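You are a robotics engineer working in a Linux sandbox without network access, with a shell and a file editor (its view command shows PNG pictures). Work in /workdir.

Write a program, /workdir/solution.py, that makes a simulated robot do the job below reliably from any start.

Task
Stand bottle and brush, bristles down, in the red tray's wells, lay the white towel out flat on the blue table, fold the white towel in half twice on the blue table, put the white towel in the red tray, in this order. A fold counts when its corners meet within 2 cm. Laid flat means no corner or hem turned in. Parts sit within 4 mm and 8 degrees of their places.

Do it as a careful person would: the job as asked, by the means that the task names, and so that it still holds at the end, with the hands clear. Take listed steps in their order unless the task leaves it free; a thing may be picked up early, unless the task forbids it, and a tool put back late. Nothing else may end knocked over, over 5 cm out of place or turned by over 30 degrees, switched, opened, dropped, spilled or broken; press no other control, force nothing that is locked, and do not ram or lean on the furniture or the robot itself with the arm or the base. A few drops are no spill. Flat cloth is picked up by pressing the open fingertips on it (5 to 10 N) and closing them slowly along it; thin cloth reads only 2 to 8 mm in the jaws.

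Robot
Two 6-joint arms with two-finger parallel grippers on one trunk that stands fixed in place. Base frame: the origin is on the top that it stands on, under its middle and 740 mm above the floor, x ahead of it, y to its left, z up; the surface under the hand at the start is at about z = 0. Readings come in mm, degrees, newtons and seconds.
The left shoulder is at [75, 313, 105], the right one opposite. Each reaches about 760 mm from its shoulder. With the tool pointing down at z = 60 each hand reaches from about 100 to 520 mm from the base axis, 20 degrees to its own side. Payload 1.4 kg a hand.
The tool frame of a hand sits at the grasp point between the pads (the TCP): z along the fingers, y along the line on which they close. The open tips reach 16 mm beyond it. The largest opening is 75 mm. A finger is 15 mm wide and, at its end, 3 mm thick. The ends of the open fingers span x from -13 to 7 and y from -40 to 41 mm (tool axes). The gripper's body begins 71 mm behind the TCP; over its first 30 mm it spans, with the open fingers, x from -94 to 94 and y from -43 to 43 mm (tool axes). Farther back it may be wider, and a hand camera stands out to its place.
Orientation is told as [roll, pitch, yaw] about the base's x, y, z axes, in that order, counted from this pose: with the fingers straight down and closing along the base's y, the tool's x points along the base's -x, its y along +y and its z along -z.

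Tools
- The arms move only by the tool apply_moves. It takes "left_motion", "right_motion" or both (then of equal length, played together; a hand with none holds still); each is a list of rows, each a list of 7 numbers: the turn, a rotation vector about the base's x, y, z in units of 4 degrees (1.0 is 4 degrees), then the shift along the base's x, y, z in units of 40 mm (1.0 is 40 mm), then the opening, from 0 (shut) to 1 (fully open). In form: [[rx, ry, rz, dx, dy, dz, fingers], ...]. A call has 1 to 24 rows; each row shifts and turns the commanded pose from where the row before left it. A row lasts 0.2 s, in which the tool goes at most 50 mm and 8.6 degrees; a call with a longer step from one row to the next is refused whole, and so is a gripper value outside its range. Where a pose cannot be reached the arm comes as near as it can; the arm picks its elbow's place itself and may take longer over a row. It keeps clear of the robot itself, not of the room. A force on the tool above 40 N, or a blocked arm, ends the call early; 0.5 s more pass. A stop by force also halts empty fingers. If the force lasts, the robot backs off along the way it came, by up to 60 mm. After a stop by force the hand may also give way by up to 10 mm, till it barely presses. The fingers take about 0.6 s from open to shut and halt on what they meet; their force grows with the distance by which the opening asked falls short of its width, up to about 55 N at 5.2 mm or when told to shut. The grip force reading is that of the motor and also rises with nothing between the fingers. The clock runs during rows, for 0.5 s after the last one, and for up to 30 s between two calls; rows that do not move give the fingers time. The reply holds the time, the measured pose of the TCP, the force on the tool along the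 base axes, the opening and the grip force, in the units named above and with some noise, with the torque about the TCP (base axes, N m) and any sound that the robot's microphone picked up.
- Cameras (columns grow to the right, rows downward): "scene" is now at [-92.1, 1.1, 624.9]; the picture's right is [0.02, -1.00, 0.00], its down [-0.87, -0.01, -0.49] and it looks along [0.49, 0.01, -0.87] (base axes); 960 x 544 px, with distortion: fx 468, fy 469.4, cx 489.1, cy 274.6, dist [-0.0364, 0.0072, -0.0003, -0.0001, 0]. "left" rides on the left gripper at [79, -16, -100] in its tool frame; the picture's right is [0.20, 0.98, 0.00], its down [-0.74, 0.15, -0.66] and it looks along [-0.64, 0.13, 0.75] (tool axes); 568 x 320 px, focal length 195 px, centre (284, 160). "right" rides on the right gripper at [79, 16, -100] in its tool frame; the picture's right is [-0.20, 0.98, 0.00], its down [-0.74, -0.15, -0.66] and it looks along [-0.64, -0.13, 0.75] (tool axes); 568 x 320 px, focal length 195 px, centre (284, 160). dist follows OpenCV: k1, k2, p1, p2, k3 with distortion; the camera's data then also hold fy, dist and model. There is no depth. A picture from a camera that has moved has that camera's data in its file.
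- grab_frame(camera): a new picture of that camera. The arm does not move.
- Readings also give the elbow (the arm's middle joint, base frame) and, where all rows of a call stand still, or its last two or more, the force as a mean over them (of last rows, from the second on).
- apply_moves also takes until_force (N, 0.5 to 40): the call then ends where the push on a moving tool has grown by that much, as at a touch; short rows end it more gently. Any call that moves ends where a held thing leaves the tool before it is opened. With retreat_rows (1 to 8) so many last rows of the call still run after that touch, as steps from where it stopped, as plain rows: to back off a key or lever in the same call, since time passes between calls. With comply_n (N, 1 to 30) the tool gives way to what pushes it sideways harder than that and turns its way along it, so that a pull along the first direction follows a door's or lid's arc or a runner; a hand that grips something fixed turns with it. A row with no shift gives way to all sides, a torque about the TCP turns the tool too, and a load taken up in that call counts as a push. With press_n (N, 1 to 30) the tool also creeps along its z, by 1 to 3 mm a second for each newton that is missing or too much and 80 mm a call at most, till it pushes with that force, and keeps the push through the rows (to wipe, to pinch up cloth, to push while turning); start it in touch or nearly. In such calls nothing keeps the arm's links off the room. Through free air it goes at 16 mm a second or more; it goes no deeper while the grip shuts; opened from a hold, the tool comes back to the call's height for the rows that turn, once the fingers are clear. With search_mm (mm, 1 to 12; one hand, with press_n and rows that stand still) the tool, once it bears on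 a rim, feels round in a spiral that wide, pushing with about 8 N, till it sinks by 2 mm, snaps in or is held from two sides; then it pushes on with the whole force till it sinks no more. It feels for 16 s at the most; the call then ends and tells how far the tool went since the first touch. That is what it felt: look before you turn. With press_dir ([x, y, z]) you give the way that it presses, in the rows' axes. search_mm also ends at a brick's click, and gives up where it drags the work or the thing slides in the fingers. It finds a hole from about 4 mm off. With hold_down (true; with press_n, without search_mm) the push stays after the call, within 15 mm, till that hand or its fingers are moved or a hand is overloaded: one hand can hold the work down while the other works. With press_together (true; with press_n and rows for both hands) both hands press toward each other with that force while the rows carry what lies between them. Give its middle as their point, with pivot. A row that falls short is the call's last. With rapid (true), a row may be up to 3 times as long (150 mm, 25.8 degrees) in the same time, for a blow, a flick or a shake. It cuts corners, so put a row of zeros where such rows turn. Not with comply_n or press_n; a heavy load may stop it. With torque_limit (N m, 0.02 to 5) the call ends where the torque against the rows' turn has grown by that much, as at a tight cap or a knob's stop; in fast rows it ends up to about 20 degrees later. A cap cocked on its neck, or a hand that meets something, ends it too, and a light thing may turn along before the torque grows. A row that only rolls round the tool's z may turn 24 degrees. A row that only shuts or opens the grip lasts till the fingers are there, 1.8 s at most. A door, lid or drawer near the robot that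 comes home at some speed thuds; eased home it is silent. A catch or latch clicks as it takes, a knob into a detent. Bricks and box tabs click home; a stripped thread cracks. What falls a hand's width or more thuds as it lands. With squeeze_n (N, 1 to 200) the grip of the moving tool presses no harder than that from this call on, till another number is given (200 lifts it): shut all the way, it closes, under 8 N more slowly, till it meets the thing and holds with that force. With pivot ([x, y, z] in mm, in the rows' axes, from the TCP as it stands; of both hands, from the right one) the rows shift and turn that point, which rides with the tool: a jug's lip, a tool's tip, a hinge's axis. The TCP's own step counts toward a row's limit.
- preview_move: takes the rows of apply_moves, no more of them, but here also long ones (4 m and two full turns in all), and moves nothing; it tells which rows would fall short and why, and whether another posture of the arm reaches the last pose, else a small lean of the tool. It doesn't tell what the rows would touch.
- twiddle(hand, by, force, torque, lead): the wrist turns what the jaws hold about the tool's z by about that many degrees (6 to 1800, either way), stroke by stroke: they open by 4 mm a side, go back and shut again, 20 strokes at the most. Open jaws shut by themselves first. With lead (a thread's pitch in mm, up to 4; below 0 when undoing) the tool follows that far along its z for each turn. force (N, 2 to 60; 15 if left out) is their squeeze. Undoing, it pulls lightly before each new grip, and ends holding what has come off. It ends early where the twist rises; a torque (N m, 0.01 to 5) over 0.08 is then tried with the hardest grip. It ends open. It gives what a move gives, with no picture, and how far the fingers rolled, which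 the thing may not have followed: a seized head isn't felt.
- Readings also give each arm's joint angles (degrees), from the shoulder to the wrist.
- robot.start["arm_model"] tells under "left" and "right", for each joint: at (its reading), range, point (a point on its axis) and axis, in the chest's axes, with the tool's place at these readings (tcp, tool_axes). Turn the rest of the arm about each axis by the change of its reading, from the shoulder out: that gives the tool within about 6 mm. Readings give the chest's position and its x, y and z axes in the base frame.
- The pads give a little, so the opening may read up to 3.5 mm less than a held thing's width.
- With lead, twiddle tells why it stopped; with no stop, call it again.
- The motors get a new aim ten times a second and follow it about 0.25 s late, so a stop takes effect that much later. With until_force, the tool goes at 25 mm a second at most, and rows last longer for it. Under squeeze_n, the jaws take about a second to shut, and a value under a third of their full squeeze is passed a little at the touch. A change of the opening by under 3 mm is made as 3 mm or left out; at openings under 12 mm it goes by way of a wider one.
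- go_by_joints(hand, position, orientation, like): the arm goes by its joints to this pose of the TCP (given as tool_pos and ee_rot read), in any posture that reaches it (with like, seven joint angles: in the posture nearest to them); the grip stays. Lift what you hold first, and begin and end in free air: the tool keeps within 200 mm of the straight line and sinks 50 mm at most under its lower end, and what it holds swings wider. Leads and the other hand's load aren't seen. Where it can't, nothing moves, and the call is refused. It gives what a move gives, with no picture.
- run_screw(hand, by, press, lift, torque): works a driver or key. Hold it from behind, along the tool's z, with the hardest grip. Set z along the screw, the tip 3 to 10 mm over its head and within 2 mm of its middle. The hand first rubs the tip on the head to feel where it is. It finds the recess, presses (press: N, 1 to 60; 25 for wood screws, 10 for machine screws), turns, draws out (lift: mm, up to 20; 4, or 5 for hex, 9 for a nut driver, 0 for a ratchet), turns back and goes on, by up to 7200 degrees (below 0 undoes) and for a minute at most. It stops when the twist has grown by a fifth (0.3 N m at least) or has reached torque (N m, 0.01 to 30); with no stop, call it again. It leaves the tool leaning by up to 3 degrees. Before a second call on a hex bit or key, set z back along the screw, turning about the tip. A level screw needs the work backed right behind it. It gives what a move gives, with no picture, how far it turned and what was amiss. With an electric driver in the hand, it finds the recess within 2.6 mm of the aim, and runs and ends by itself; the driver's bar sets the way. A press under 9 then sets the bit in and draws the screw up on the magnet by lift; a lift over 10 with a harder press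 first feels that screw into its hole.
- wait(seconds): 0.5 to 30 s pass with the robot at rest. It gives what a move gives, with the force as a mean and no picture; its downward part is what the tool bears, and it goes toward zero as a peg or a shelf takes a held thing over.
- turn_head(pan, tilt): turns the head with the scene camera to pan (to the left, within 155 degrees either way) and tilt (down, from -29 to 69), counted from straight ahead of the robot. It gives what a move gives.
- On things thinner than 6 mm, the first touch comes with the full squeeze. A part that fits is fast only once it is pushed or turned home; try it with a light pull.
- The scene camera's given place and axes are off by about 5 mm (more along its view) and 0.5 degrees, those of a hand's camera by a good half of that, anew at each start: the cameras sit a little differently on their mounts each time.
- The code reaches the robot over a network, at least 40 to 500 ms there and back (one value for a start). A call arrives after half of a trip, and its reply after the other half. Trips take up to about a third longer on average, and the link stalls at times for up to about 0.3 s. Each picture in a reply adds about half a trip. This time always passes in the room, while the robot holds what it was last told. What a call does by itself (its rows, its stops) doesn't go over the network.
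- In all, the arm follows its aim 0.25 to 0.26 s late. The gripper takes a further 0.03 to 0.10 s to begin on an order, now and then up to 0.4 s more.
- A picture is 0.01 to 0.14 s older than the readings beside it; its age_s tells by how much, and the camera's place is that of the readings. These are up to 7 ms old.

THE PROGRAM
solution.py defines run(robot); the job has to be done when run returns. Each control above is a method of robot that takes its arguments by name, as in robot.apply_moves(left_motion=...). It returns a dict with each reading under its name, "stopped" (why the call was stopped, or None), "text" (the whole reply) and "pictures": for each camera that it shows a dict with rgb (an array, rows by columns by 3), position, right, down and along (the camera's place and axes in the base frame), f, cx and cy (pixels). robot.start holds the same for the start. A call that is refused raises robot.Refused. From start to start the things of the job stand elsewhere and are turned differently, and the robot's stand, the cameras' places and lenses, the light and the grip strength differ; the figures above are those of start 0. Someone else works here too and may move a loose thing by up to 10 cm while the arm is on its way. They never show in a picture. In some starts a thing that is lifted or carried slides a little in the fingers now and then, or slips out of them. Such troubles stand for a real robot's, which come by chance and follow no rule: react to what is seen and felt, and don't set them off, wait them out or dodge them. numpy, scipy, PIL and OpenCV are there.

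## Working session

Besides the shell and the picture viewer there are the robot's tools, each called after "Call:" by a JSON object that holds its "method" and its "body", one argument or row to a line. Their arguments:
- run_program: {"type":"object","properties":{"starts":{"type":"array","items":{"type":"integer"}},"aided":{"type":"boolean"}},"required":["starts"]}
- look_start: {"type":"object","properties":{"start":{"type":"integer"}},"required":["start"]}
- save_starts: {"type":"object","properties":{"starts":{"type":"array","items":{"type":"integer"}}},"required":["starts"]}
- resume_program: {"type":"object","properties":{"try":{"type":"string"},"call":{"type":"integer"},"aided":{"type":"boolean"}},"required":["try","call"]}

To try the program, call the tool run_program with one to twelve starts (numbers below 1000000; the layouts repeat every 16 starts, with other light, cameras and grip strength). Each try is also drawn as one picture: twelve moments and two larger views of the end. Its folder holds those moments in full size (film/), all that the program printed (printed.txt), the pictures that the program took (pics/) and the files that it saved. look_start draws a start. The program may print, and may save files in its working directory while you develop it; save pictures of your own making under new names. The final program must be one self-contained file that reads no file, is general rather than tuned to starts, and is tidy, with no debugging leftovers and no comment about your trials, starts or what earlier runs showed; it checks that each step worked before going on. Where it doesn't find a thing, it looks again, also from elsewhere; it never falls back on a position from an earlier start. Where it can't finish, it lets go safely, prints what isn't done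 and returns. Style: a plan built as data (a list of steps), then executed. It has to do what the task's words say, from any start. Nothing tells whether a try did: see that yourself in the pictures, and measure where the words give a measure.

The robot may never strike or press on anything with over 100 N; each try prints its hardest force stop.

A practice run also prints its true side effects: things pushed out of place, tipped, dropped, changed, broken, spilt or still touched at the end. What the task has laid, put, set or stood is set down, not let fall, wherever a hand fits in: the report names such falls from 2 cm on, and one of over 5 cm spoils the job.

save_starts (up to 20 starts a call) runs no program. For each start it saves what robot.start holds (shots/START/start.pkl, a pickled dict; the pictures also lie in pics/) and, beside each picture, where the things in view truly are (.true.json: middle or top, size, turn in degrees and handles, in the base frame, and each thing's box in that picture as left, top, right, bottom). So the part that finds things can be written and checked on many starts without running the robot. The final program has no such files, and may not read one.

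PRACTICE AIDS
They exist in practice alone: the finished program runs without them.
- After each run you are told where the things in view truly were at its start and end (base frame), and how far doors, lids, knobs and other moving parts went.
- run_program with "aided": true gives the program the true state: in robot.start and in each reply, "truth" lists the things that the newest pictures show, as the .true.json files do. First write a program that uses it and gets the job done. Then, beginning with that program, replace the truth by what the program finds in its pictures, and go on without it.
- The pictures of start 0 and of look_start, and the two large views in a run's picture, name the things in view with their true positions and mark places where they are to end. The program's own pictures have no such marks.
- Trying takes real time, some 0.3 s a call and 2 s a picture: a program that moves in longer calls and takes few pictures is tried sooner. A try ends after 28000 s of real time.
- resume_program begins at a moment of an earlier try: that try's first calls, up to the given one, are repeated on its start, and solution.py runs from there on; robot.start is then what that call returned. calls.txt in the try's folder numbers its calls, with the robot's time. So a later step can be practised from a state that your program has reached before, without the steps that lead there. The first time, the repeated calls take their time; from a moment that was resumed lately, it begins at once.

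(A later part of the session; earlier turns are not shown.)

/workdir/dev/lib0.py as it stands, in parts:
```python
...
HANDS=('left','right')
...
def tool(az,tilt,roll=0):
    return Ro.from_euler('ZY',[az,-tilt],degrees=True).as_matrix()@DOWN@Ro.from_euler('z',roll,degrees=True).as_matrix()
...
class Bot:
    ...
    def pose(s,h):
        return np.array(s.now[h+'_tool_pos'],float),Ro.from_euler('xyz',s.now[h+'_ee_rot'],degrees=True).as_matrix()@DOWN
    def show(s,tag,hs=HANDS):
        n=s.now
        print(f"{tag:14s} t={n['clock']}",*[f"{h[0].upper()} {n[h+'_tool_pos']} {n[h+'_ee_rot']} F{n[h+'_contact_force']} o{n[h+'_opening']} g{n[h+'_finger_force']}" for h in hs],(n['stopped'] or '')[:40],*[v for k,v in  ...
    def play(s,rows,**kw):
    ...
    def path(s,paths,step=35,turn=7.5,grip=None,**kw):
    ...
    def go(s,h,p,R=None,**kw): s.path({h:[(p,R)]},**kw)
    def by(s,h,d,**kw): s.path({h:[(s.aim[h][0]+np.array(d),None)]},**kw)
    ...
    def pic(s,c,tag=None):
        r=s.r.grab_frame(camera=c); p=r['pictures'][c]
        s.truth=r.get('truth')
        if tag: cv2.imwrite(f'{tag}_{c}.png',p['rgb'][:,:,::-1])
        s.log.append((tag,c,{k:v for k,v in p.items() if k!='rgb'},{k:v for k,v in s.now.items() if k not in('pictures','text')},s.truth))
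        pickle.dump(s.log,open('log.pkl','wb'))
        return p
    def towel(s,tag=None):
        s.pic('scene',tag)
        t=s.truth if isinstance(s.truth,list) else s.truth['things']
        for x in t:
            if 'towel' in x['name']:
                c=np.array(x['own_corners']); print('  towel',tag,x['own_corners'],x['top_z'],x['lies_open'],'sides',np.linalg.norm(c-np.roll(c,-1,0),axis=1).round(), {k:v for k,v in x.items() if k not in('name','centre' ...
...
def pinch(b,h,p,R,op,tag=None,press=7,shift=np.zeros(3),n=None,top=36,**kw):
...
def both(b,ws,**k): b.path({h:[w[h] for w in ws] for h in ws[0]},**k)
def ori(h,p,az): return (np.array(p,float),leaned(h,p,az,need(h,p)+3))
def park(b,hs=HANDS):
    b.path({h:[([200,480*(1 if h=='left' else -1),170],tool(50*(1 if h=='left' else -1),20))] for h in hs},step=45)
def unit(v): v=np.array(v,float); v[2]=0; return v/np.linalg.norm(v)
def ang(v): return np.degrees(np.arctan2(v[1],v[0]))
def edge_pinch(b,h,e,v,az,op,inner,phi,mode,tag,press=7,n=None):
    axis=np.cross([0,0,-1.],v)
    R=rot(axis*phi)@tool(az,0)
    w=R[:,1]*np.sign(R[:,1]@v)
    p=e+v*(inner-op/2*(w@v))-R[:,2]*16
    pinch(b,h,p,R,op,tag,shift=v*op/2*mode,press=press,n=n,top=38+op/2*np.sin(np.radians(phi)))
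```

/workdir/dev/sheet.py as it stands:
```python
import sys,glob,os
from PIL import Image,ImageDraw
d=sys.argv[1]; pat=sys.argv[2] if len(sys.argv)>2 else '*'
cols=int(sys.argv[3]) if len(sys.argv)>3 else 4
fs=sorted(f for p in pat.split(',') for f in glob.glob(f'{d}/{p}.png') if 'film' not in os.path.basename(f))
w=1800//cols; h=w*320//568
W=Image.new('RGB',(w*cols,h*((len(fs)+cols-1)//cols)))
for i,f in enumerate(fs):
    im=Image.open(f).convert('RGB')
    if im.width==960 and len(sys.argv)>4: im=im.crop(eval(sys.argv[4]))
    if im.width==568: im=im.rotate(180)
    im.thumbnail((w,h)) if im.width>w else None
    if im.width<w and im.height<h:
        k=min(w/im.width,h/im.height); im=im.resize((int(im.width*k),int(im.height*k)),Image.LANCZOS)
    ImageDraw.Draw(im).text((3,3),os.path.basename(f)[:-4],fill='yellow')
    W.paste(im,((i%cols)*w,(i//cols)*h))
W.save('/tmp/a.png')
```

View /tmp/a.png

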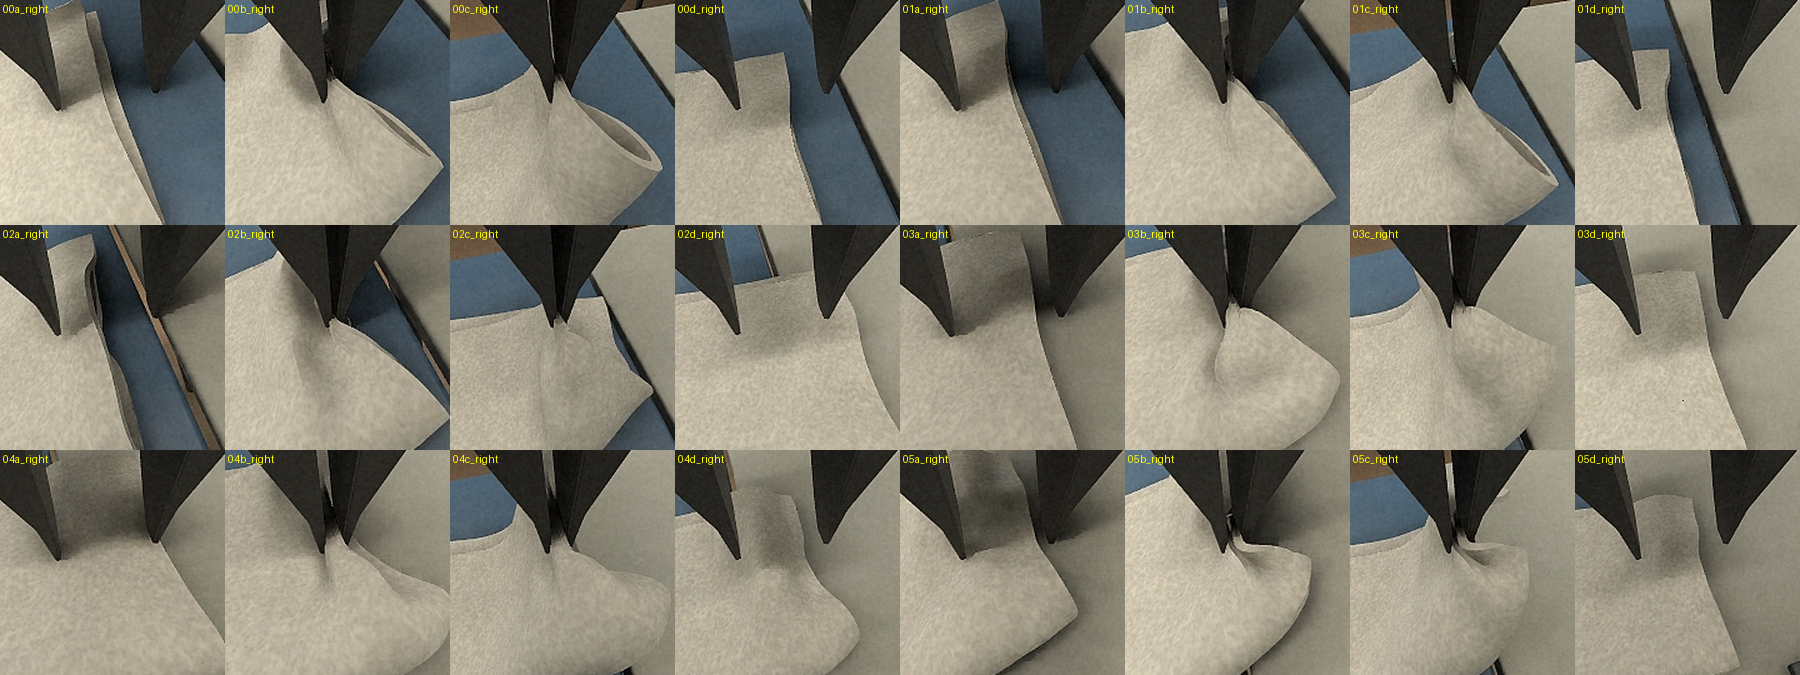

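```bash
cd /workdir; cat > dev/e5.py <<'E'
def run(robot):
    b=Bot(robot)
    c=b.towel('00')
    park(b,['right'])
    b.go('left',[250,300,170],tool(0,20)); b.go('left',[250,0,130],tool(-20,10))
    w=unit(c[3]-c[2]); u2=np.array([-w[1],w[0],0])
    pinch(b,'left',c[2]+u2*13+w*28,tool(ang(u2),0),44,'01',n=6)
    b.path({'left':[ori('left',b.aim['left'][0]+[0,10,50],ang(u2)),ori('left',[190,20,100],-30)]},step=20)
    c=b.towel('02')
    u=unit(c[1]-b.pose('left')[0]); v=np.array([u[1],-u[0],0])
    b.go('right',[450,-250,150],tool(10,25))
    pinch(b,'right',c[1]-u*24+v*27,tool(ang(u),22),44,'03',n=6)
    b.by('right',[0,0,30]); b.show('lifted')
    S={h:b.pose(h)[0] for h in HANDS}
    m0=(S['left']+S['right'])/2; d=S['right']-S['left']; w0=np.linalg.norm(d[:2]); a0=ang(d)
    m1=np.array([490,-208,325]); W=378
    def way(m,a,w,t=1):
        e=np.array([np.cos(np.radians(a)),np.sin(np.radians(a)),0])*w/2+[0,0,d[2]/2*(1-t)]
        return {'left':ori('left',m-e,-30-60*t),'right':ori('right',m+e,(a0+10)*(1-t)-90*t)}
    both(b,[way(m0+(m1-m0)*[t,t,t**.7],a0+(-90-a0)*t,w0+(W-w0)*t,t) for t in np.linspace(0,1,9)[1:]],step=25); b.show('hang'); b.towel('04')
    both(b,[way(np.array([510,-208,285]),-90,W)]+[way(np.array([510-285*t,-208,285-255*t]),-90,W) for t in (.25,.5,.75,1)],step=20); b.show('lay'); b.towel('05'); b.pic('left','05'); b.pic('right','05')
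    b.play({h:[[0]*6+[.9]]*2 for h in HANDS}); b.pic('left','05x')
    b.path({h:[(b.aim[h][0]+[0,0,80],None)] for h in HANDS})
    c=b.towel('06')
    NL,NR,FL,FR=c[2],c[1],c[3],c[0]
    u=unit(FL+FR-NL-NR); v=np.array([-u[1],u[0],0])
    P={'left':NL+u*25-v*14,'right':NR+u*25+v*14}
    for h in HANDS:
        pinch(b,h,P[h],tool(ang(-v),0),42,'07',shift=u*18,n=6)
    S={h:b.pose(h)[0] for h in HANDS}
    dd=(FL+FR-NL-NR)/2; dd[2]=0
    def way(t,z):
        return {h:ori(h,np.r_[(S[h]+(dd-u*78)*t)[:2],z],ang(-v)) for h in HANDS}
    def look(tag): b.show(tag); b.towel(tag); b.pic('left',tag)
    both(b,[way(.05,55),way(.25,100),way(.5,120),way(.7,105),way(.85,75)],step=18); look('08')
    both(b,[way(.95,50),way(1,34)],step=10); look('09'); b.pic('right','09')
    b.play({h:[[0]*6+[1]]*2 for h in HANDS}); look('09x')
    b.path({h:[ori(h,b.aim[h][0]+[0,0,70],-90)] for h in HANDS}); look('10')
    park(b); c=b.towel('11')
E
cat dev/lib0.py dev/e5.py > solution.py
```

```text
(no output)
```

Call:
{"method": "run_program", "body": {
  "starts": [0],
  "aided": true
}}

```text
start 0: the program ran to its end; ended at 88 s after 57 calls; force stops 0; side effects: none; picture: runs/010_start0/film.png
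truly, at the start (base frame, mm): green spotter bottle middle [471.0, 396.0, 62.0], turned 180.0 degrees; tamping brush middle [511.0, 201.0, 53.0], turned -144.0 degrees; white towel middle [343.0, -215.0, 9.0], its own corners [[350.0, -307.0, 9.0], [555.0, -96.0, 18.0], [234.0, -71.0, 3.0], [179.0, -355.0, 3.0]], 67% lying open; blue table top [265.0, 10.0, 0.0], turned -90.0 degrees; red tray top [265.0, 168.0, 4.0], turned 90.0 degrees; red tray middle [265.0, 200.0, 18.0], turned 90.0 degrees; red carpet disc middle [291.0, -570.0, 24.0], turned 90.0 degrees; blue carpet disc middle [237.0, -570.0, 24.0], turned 90.0 degrees; clear press plate middle [255.0, 830.0, 20.0], turned 90.0 degrees; disc stand middle [210.0, -570.0, 9.0], turned 90.0 degrees; clear press plate middle [165.0, 830.0, 20.0], turned 90.0 degrees; green carpet disc middle [183.0, -570.0, 24.0], turned 90.0 degrees; plate board middle [165.0, 830.0, 9.0], turned 90.0 degrees; collecting vial middle [300.0, -665.0, 28.0], turned 90.0 degrees; yellow carpet disc middle [129.0, -570.0, 24.0], turned 90.0 degrees; collecting vial middle [248.0, -665.0, 28.0], turned 90.0 degrees
truly, at the end (base frame, mm): green spotter bottle middle [471.0, 396.0, 62.0], turned 180.0 degrees; tamping brush middle [511.0, 201.0, 53.0], turned -144.0 degrees; white towel middle [366.0, -225.0, 6.0], its own corners [[413.0, -433.0, 3.0], [314.0, -441.0, 3.0], [213.0, -43.0, 8.0], [446.0, -19.0, 3.0]], 74% lying open; blue table top [265.0, 10.0, 0.0], turned -90.0 degrees; red tray top [265.0, 168.0, 4.0], turned 90.0 degrees; blue carpet disc middle [237.0, -570.0, 24.0], turned 90.0 degrees; green carpet disc middle [183.0, -570.0, 24.0], turned 90.0 degrees; disc stand middle [210.0, -570.0, 9.0], turned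 90.0 degrees; red carpet disc middle [291.0, -570.0, 24.0], turned 90.0 degrees; yellow carpet disc middle [129.0, -570.0, 24.0], turned 90.0 degrees; collecting vial middle [196.0, -665.0, 28.0], turned 90.0 degrees; collecting vial middle [248.0, -665.0, 28.0], turned 90.0 degrees; collecting vial middle [144.0, -665.0, 28.0], turned 90.0 degrees; collecting vial middle [300.0, -665.0, 28.0], turned 90.0 degrees; red tray middle [265.0, 200.0, 18.0], turned 90.0 degrees; white extractor lid middle [65.0, -745.0, 21.0], turned 90.0 degrees
 0.9] o3.7 g54.8 R [482.6, -396.2, 290.5] [45.2, -8.7, -90.9] F[1.2, -0.6, 1.0] o3.4 g43.6 
  towel 04 [[471.0, -413.0, 29.0], [517.0, -406.0, 281.0], [498.0, -17.0, 281.0], [487.0, -1.0, 40.0]] 310.0 0.14 sides [256. 389. 242. 412.] {}
lay            t=50.6 L [247.2, -23.1, 24.8] [8.3, -4.2, -88.6] F[2.2, -0.4, 8.4] o3.7 g54.4 R [243.0, -397.1, 21.6] [7.4, 2.2, -89.4] F[3.0, 0.1, 14.9] o3.4 g42.8 
  towel 05 [[431.0, -426.0, 3.0], [268.0, -404.0, 11.0], [253.0, -4.0, 3.0], [446.0, -8.0, 3.0]] 24.0 0.75 sides [165. 400. 193. 418.] {}
  towel 06 [[431.0, -427.0, 3.0], [267.0, -411.0, 14.0], [271.0, 5.0, 21.0], [447.0, -9.0, 3.0]] 24.0 0.77 sides [165. 416. 177. 418.] {}
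touch          t=59.2 L [294.3, -8.6, 28.0] [2.9, 0.2, -93.5] F[-1.9, 2.6, 1.0] o42.2 g0.1 stopped in row 3 (left hand): the force 
pinched        t=62.9 L [305.9, -9.1, 23.8] [2.2, 0.2, -93.5] F[-4.1, 1.7, 7.2] o0.0 g42.0 
touch          t=66.9 R [286.2, -398.6, 21.9] [-1.1, 3.6, -95.0] F[0.0, -0.3, 1.5] o41.5 g0.0 stopped in row 3 (right hand): the force
pinched        t=70.7 R [294.4, -395.6, 19.6] [-2.4, 4.8, -94.7] F[-3.8, 0.0, 10.2] o4.4 g13.4 
08             t=74.0 L [379.0, -14.7, 76.4] [6.6, -5.5, -95.2] F[-3.6, 3.9, -1.0] o0.0 g42.2 R [383.0, -407.3, 69.3] [4.9, -1.9, -95.3] F[-0.1, -0.5, 0.8] o4.4 g12.8 
  towel 08 [[423.0, -429.0, 3.0], [364.0, -422.0, 3.0], [209.0, -48.0, 7.0], [448.0, -13.0, 3.0]] 65.0 0.73 sides [ 59. 405. 242. 417.] {}
09             t=76.5 L [395.4, -16.9, 36.9] [5.8, -4.6, -95.1] F[-2.3, 2.9, -1.4] o0.0 g42.3 R [400.7, -410.0, 31.6] [5.8, -2.1, -95.3] F[-2.4, 0.8, 3.3] o4.4 g13.0 
  towel 09 [[423.0, -429.0, 3.0], [347.0, -447.0, 3.0], [210.0, -51.0, 7.0], [448.0, -13.0, 3.0]] 28.0 0.73 sides [ 78. 419. 241. 417.] {}
09x            t=79.8 L [395.2, -17.7, 37.3] [5.8, -4.6, -95.1] F[-0.8, 0.5, -1.0] o74.8 g0.2 R [401.9, -409.8, 29.0] [5.9, -2.1, -95.3] F[0.1, -0.4, 2.4] o74.8 g0.0 
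  towel 09x [[414.0, -433.0, 3.0], [317.0, -439.0, 3.0], [213.0, -43.0, 8.0], [446.0, -19.0, 3.0]] 28.0 0.74 sides [ 97. 409. 234. 415.] {}
10             t=81.8 L [396.2, -18.8, 95.3] [10.2, -9.6, -91.7] F[-2.2, 3.0, -2.7] o74.8 g0.0 R [396.5, -408.9, 85.9] [4.0, -1.8, -91.1] F[1.8, -0.9, -2.2] o75.1 g0.0 
  towel 10 [[413.0, -433.0, 3.0], [314.0, -441.0, 3.0], [213.0, -43.0, 8.0], [446.0, -19.0, 3.0]] 28.0 0.74 sides [ 99. 411. 234. 415.] {}
  towel 11 [[413.0, -433.0, 3.0], [314.0, -441.0, 3.0], [213.0, -43.0, 8.0], [446.0, -19.0, 3.0]] 28.0 0.74 sides [ 99. 411. 234. 415.] {}
```

```bash
cd /workdir/runs/010*; head -12 printed.txt | cut -c1-200; tail -1 calls.txt; python3 ../../dev/sheet.py . '*' 6 '(400,60,830,360)'
```

```text
  towel 00 [[350.0, -307.0, 9.0], [555.0, -96.0, 18.0], [234.0, -71.0, 3.0], [179.0, -355.0, 3.0]] 42.0 0.67 sides [294. 322. 289. 178.] {}
touch          t=11.8 L [243.1, -99.1, 25.0] [-0.1, -0.4, -11.0] F[-1.5, 2.9, -1.0] o43.9 g0.4 stopped in row 7 (left hand): the force 
pinched        t=16.9 L [240.9, -106.3, 22.5] [-2.5, -0.4, -11.0] F[0.9, -0.6, 7.1] o4.1 g55.0 
  towel 02 [[313.0, -250.0, 9.0], [558.0, -92.0, 11.0], [180.0, 35.0, 56.0], [78.0, -189.0, 3.0]] 71.0 0.83 sides [292. 401. 252. 243.] {}
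touch          t=28.5 R [527.5, -111.6, 23.5] [0.1, -22.0, -17.2] F[-3.5, -2.1, 0.0] o43.9 g0.1 stopped in row 7 (right hand): the force
pinched        t=38.1 R [534.7, -110.6, 19.5] [0.9, -24.1, -17.7] F[0.0, 0.2, 9.1] o3.4 g43.9 
lifted         t=39.6 L [190.9, 21.6, 76.2] [0.5, -1.8, -28.0] F[-0.2, -0.2, 0.4] o4.1 g55.2 R [527.8, -113.9, 24.8] [-0.6, -22.2, -17.1] F[-6.8, -3.4, -1.9] o3.4 g44.5 
hang           t=44.9 L [483.9, -18.3, 302.9] [58.2, -33.7, -106.4] F[-2.7, 0.9, 0.9] o3.7 g54.8 R [482.6, -396.2, 290.5] [45.2, -8.7, -90.9] F[1.2, -0.6, 1.0] o3.4 g43.6 
  towel 04 [[471.0, -413.0, 29.0], [517.0, -406.0, 281.0], [498.0, -17.0, 281.0], [487.0, -1.0, 40.0]] 310.0 0.14 sides [256. 389. 242. 412.] {}
lay            t=50.6 L [247.2, -23.1, 24.8] [8.3, -4.2, -88.6] F[2.2, -0.4, 8.4] o3.7 g54.4 R [243.0, -397.1, 21.6] [7.4, 2.2, -89.4] F[3.0, 0.1, 14.9] o3.4 g42.8 
  towel 05 [[431.0, -426.0, 3.0], [268.0, -404.0, 11.0], [253.0, -4.0, 3.0], [446.0, -8.0, 3.0]] 24.0 0.75 sides [165. 400. 193. 418.] {}
  towel 06 [[431.0, -427.0, 3.0], [267.0, -411.0, 14.0], [271.0, 5.0, 21.0], [447.0, -9.0, 3.0]] 24.0 0.77 sides [165. 416. 177. 418.] {}
57 87.4 s grab_frame
```

View /tmp/a.png

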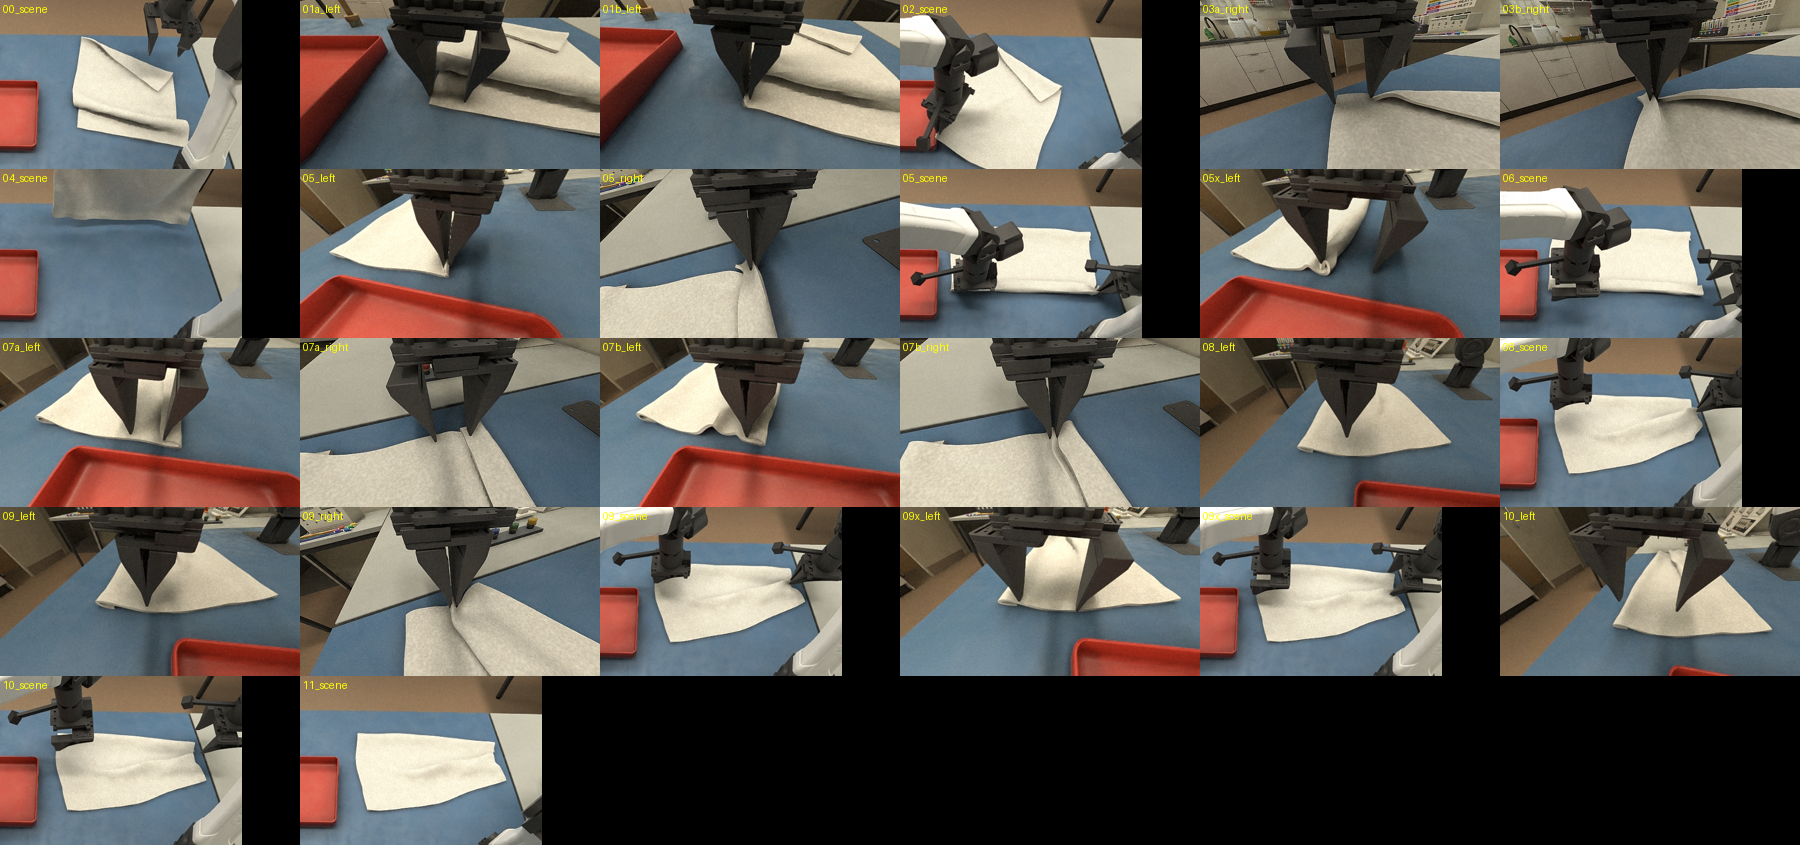

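```bash
cd /workdir; grep -n "44.9\|45\." runs/010_start0/calls.txt; cat >> dev/lib0.py <<'E'
def sync(b):
    for h in HANDS: b.aim[h]=b.pose(h)
def unpress(b,h,dz=25):
    b.by(h,[0,0,dz]); b.aim[h]=b.pose(h)
def squeeze(b,h):
    for i in range(2):
        if b.now[h+'_finger_force']>45: break
        b.play({h:[[0]*7]}); b.show('resq',[h])
E
cat > dev/e7.py <<'E'
def run(robot):
    b=Bot(robot)
    W=382
    def way(x,z): return {'left':ori('left',[x,-208+W/2,z],-90),'right':ori('right',[x,-208-W/2,z],-90)}
    def look(tag): b.show(tag); b.towel(tag); b.pic('left',tag)
    both(b,[way(380,325),way(260,325),way(150,325)],step=25); look('01')
    both(b,[way(165,290),way(270,215)],step=15); look('02')
    both(b,[way(370,130),way(440,60),way(480,34)],step=18); look('03')
    b.play({h:[[0]*6+[.8]]*2 for h in HANDS})
    b.path({h:[ori(h,b.aim[h][0]+[0,0,70],-90)] for h in HANDS})
    both(b,[way(200,110)])
    c=b.towel('06')
    NL,NR,FL,FR=c[3],c[0],c[2],c[1]
    u=unit(FL+FR-NL-NR); v=np.array([-u[1],u[0],0])
    P={'left':NL-v*14,'right':NR+v*14}
    for h in HANDS:
        edge_pinch(b,h,P[h],u,ang(-v),42,24,8,.9,'07',n=6); squeeze(b,h)
        unpress(b,h,15)
    S={h:b.pose(h)[0] for h in HANDS}
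    dd=(FL+FR-NL-NR)/2; dd[2]=0
    def way(t,z):
        return {h:ori(h,np.r_[(S[h]+(dd-u*44)*t)[:2],z],ang(-v)) for h in HANDS}
    both(b,[way(.08,65),way(.28,115),way(.5,135),way(.7,118),way(.85,85)],step=18); look('08')
    both(b,[way(.95,52),way(1,32)],step=10); look('09'); b.pic('right','09')
    b.play({h:[[0]*6+[.6]]*2 for h in HANDS}); look('09x')
    b.path({h:[ori(h,b.aim[h][0]+u*30+[0,0,3],-90),ori(h,b.aim[h][0]+u*30+[0,0,70],-90)] for h in HANDS},step=12); look('10')
    park(b); c=b.towel('11')
E
cat dev/lib0.py dev/e7.py > solution.py
```

```text
21:21 44.9 s apply_moves
22:22 45.1 s grab_frame
```

Call:
{"method": "resume_program", "body": {
  "try": "010_start0",
  "call": 22,
  "aided": true
}}

```text
start 0: the program ran to its end; ended at 107 s after 44 calls; force stops 0; side effects: none; picture: runs/011_start0/film.png
truly, at the start (base frame, mm): green spotter bottle middle [471.0, 396.0, 62.0], turned 180.0 degrees; tamping brush middle [511.0, 201.0, 53.0], turned -144.0 degrees; white towel middle [343.0, -215.0, 9.0], its own corners [[350.0, -307.0, 9.0], [555.0, -96.0, 18.0], [234.0, -71.0, 3.0], [179.0, -355.0, 3.0]], 67% lying open; blue table top [265.0, 10.0, 0.0], turned -90.0 degrees; red tray top [265.0, 168.0, 4.0], turned 90.0 degrees; red tray middle [265.0, 200.0, 18.0], turned 90.0 degrees; red carpet disc middle [291.0, -570.0, 24.0], turned 90.0 degrees; blue carpet disc middle [237.0, -570.0, 24.0], turned 90.0 degrees; clear press plate middle [255.0, 830.0, 20.0], turned 90.0 degrees; disc stand middle [210.0, -570.0, 9.0], turned 90.0 degrees; clear press plate middle [165.0, 830.0, 20.0], turned 90.0 degrees; green carpet disc middle [183.0, -570.0, 24.0], turned 90.0 degrees; plate board middle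 [165.0, 830.0, 9.0], turned 90.0 degrees; collecting vial middle [300.0, -665.0, 28.0], turned 90.0 degrees; yellow carpet disc middle [129.0, -570.0, 24.0], turned 90.0 degrees; collecting vial middle [248.0, -665.0, 28.0], turned 90.0 degrees
truly, at the end (base frame, mm): green spotter bottle middle [471.0, 396.0, 62.0], turned 180.0 degrees; tamping brush middle [511.0, 201.0, 53.0], turned -144.0 degrees; white towel middle [457.0, -208.0, 7.0], its own corners [[544.0, -406.0, 21.0], [540.0, -417.0, 3.0], [530.0, -5.0, 3.0], [519.0, -7.0, 16.0]], 53% lying open; blue table top [265.0, 10.0, 0.0], turned -90.0 degrees; red tray top [265.0, 168.0, 4.0], turned 90.0 degrees; green carpet disc middle [183.0, -570.0, 24.0], turned 90.0 degrees; blue carpet disc middle [237.0, -570.0, 24.0], turned 90.0 degrees; yellow carpet disc middle [129.0, -570.0, 24.0], turned 90.0 degrees; disc stand middle [210.0, -570.0, 9.0], turned 90.0 degrees; red carpet disc middle [291.0, -570.0, 24.0], turned 90.0 degrees; collecting vial middle [196.0, -665.0, 28.0], turned 90.0 degrees; collecting vial middle [248.0, -665.0, 28.0], turned 90.0 degrees; collecting vial middle [144.0, -665.0, 28.0], turned 90.0 degrees; collecting vial middle [300.0, -665.0, 28.0], turned 90.0 degrees; red tray middle [265.0, 200.0, 18.0], turned 90.0 degrees; white extractor lid middle [65.0, -745.0, 21.0], turned 90.0 degrees
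 0.39 sides [215. 402. 205. 414.] {}
03             t=58.2 L [482.1, -18.4, 39.5] [19.5, -13.8, -92.7] F[-1.4, 0.7, -0.3] o3.7 g55.3 R [494.2, -399.4, 45.0] [5.0, 2.0, -91.6] F[-2.4, 0.9, -0.6] o3.4 g42.9 
  towel 03 [[249.0, -436.0, 3.0], [513.0, -406.0, 10.0], [487.0, -7.0, 16.0], [230.0, -14.0, 3.0]] 45.0 0.93 sides [266. 400. 257. 422.] {}
  towel 06 [[249.0, -436.0, 3.0], [543.0, -415.0, 3.0], [522.0, -4.0, 3.0], [230.0, -14.0, 3.0]] 11.0 1.0 sides [295. 412. 292. 422.] {}
touch          t=69.5 L [233.7, -26.0, 24.0] [8.8, 0.3, -88.3] F[-2.1, 2.9, 0.1] o41.5 g0.1 stopped in row 6 (left hand): the force 
pinched        t=73.2 L [250.5, -26.3, 21.8] [9.8, -0.5, -87.9] F[-2.6, 2.2, 8.3] o2.4 g54.5 
touch          t=79.8 R [255.7, -422.5, 21.6] [10.2, 1.4, -88.7] F[-1.1, 0.6, 0.5] o41.5 g0.1 stopped in row 8 (right hand): the force
pinched        t=83.5 R [271.5, -417.8, 16.9] [10.2, 2.6, -88.7] F[-4.1, 1.2, 9.8] o4.4 g6.6 
resq           t=84.9 R [271.6, -417.8, 16.9] [10.2, 2.6, -88.7] F[-4.5, 0.0, 7.6] o4.4 g6.6 
resq           t=85.8 R [271.7, -417.8, 16.9] [10.2, 2.6, -88.7] F[-3.8, 0.4, 9.0] o4.4 g6.4 
08             t=90.9 L [459.1, -14.4, 88.7] [17.2, -15.1, -89.0] F[-2.0, 1.1, 0.1] o2.4 g55.0 R [480.9, -409.2, 89.4] [6.3, -2.3, -86.8] F[-2.3, -0.2, -0.4] o4.4 g5.6 
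  towel 08 [[483.0, -411.0, 73.0], [539.0, -417.0, 3.0], [519.0, 0.0, 3.0], [460.0, -11.0, 75.0]] 85.0 0.54 sides [ 90. 417.  94. 401.] {}
09             t=94.0 L [496.7, -11.7, 34.8] [19.3, -15.3, -89.4] F[-4.2, 1.7, -0.8] o2.4 g55.2 R [517.7, -407.4, 35.9] [8.2, -2.8, -87.1] F[-4.8, 1.7, -0.3] o4.4 g6.1 
  towel 09 [[520.0, -409.0, 19.0], [540.0, -416.0, 6.0], [522.0, 0.0, 3.0], [498.0, -8.0, 21.0]] 31.0 0.52 sides [ 25. 416.  31. 402.] {}
09x            t=97.4 L [500.6, -12.8, 36.1] [20.2, -15.7, -89.4] F[-2.0, 1.9, 0.6] o44.9 g0.1 R [517.0, -408.0, 36.1] [8.1, -2.8, -87.2] F[-0.8, 0.1, -0.6] o44.5 g0.1 
  towel 09x [[538.0, -406.0, 25.0], [540.0, -417.0, 4.0], [509.0, 0.0, 3.0], [499.0, -3.0, 11.0]] 25.0 0.52 sides [ 24. 418.  13. 405.] {}
10             t=100.8 L [530.5, -12.3, 90.4] [31.0, -19.2, -95.3] F[-0.2, 0.8, -1.4] o44.9 g0.1 R [552.7, -406.6, 93.6] [21.3, -5.4, -91.0] F[4.9, -1.5, -0.2] o44.5 g0.0 
  towel 10 [[544.0, -406.0, 21.0], [540.0, -417.0, 3.0], [530.0, -5.0, 3.0], [519.0, -7.0, 16.0]] 21.0 0.53 sides [ 21. 412.  17. 400.] {}
  towel 11 [[544.0, -406.0, 21.0], [540.0, -417.0, 3.0], [530.0, -5.0, 3.0], [519.0, -7.0, 16.0]] 21.0 0.53 sides [ 21. 412.  17. 400.] {}
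```

```bash
cd /workdir/runs/011*; head -12 printed.txt | cut -c1-200; tail -1 calls.txt; python3 ../../dev/sheet.py . '*' 6 '(400,60,830,360)'
```

```text
01             t=49.0 L [159.8, -22.6, 325.1] [16.0, -39.2, -96.3] F[1.3, -4.4, 4.5] o3.7 g54.9 R [165.1, -405.9, 333.6] [43.9, -34.2, -105.6] F[2.4, 0.7, -1.1] o3.4 g43.7  row 15 (row 15: joint 4 at 
  towel 01 [[158.0, -444.0, 75.0], [194.0, -429.0, 331.0], [163.0, -21.0, 297.0], [153.0, -28.0, 56.0]] 339.0 0.12 sides [259. 411. 241. 416.] {}
02             t=53.2 L [274.6, -17.8, 216.0] [13.7, -17.8, -92.4] F[-0.1, -1.4, -0.8] o3.7 g55.2 R [282.1, -397.5, 221.5] [17.2, -4.0, -92.0] F[-2.4, 2.1, -4.3] o3.4 g43.6 
  towel 02 [[209.0, -433.0, 3.0], [306.0, -409.0, 193.0], [277.0, -8.0, 191.0], [196.0, -19.0, 3.0]] 220.0 0.39 sides [215. 402. 205. 414.] {}
03             t=58.2 L [482.1, -18.4, 39.5] [19.5, -13.8, -92.7] F[-1.4, 0.7, -0.3] o3.7 g55.3 R [494.2, -399.4, 45.0] [5.0, 2.0, -91.6] F[-2.4, 0.9, -0.6] o3.4 g42.9 
  towel 03 [[249.0, -436.0, 3.0], [513.0, -406.0, 10.0], [487.0, -7.0, 16.0], [230.0, -14.0, 3.0]] 45.0 0.93 sides [266. 400. 257. 422.] {}
  towel 06 [[249.0, -436.0, 3.0], [543.0, -415.0, 3.0], [522.0, -4.0, 3.0], [230.0, -14.0, 3.0]] 11.0 1.0 sides [295. 412. 292. 422.] {}
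touch          t=69.5 L [233.7, -26.0, 24.0] [8.8, 0.3, -88.3] F[-2.1, 2.9, 0.1] o41.5 g0.1 stopped in row 6 (left hand): the force 
pinched        t=73.2 L [250.5, -26.3, 21.8] [9.8, -0.5, -87.9] F[-2.6, 2.2, 8.3] o2.4 g54.5 
touch          t=79.8 R [255.7, -422.5, 21.6] [10.2, 1.4, -88.7] F[-1.1, 0.6, 0.5] o41.5 g0.1 stopped in row 8 (right hand): the force
pinched        t=83.5 R [271.5, -417.8, 16.9] [10.2, 2.6, -88.7] F[-4.1, 1.2, 9.8] o4.4 g6.6 
resq           t=84.9 R [271.6, -417.8, 16.9] [10.2, 2.6, -88.7] F[-4.5, 0.0, 7.6] o4.4 g6.6 
66 106.5 s grab_frame
```

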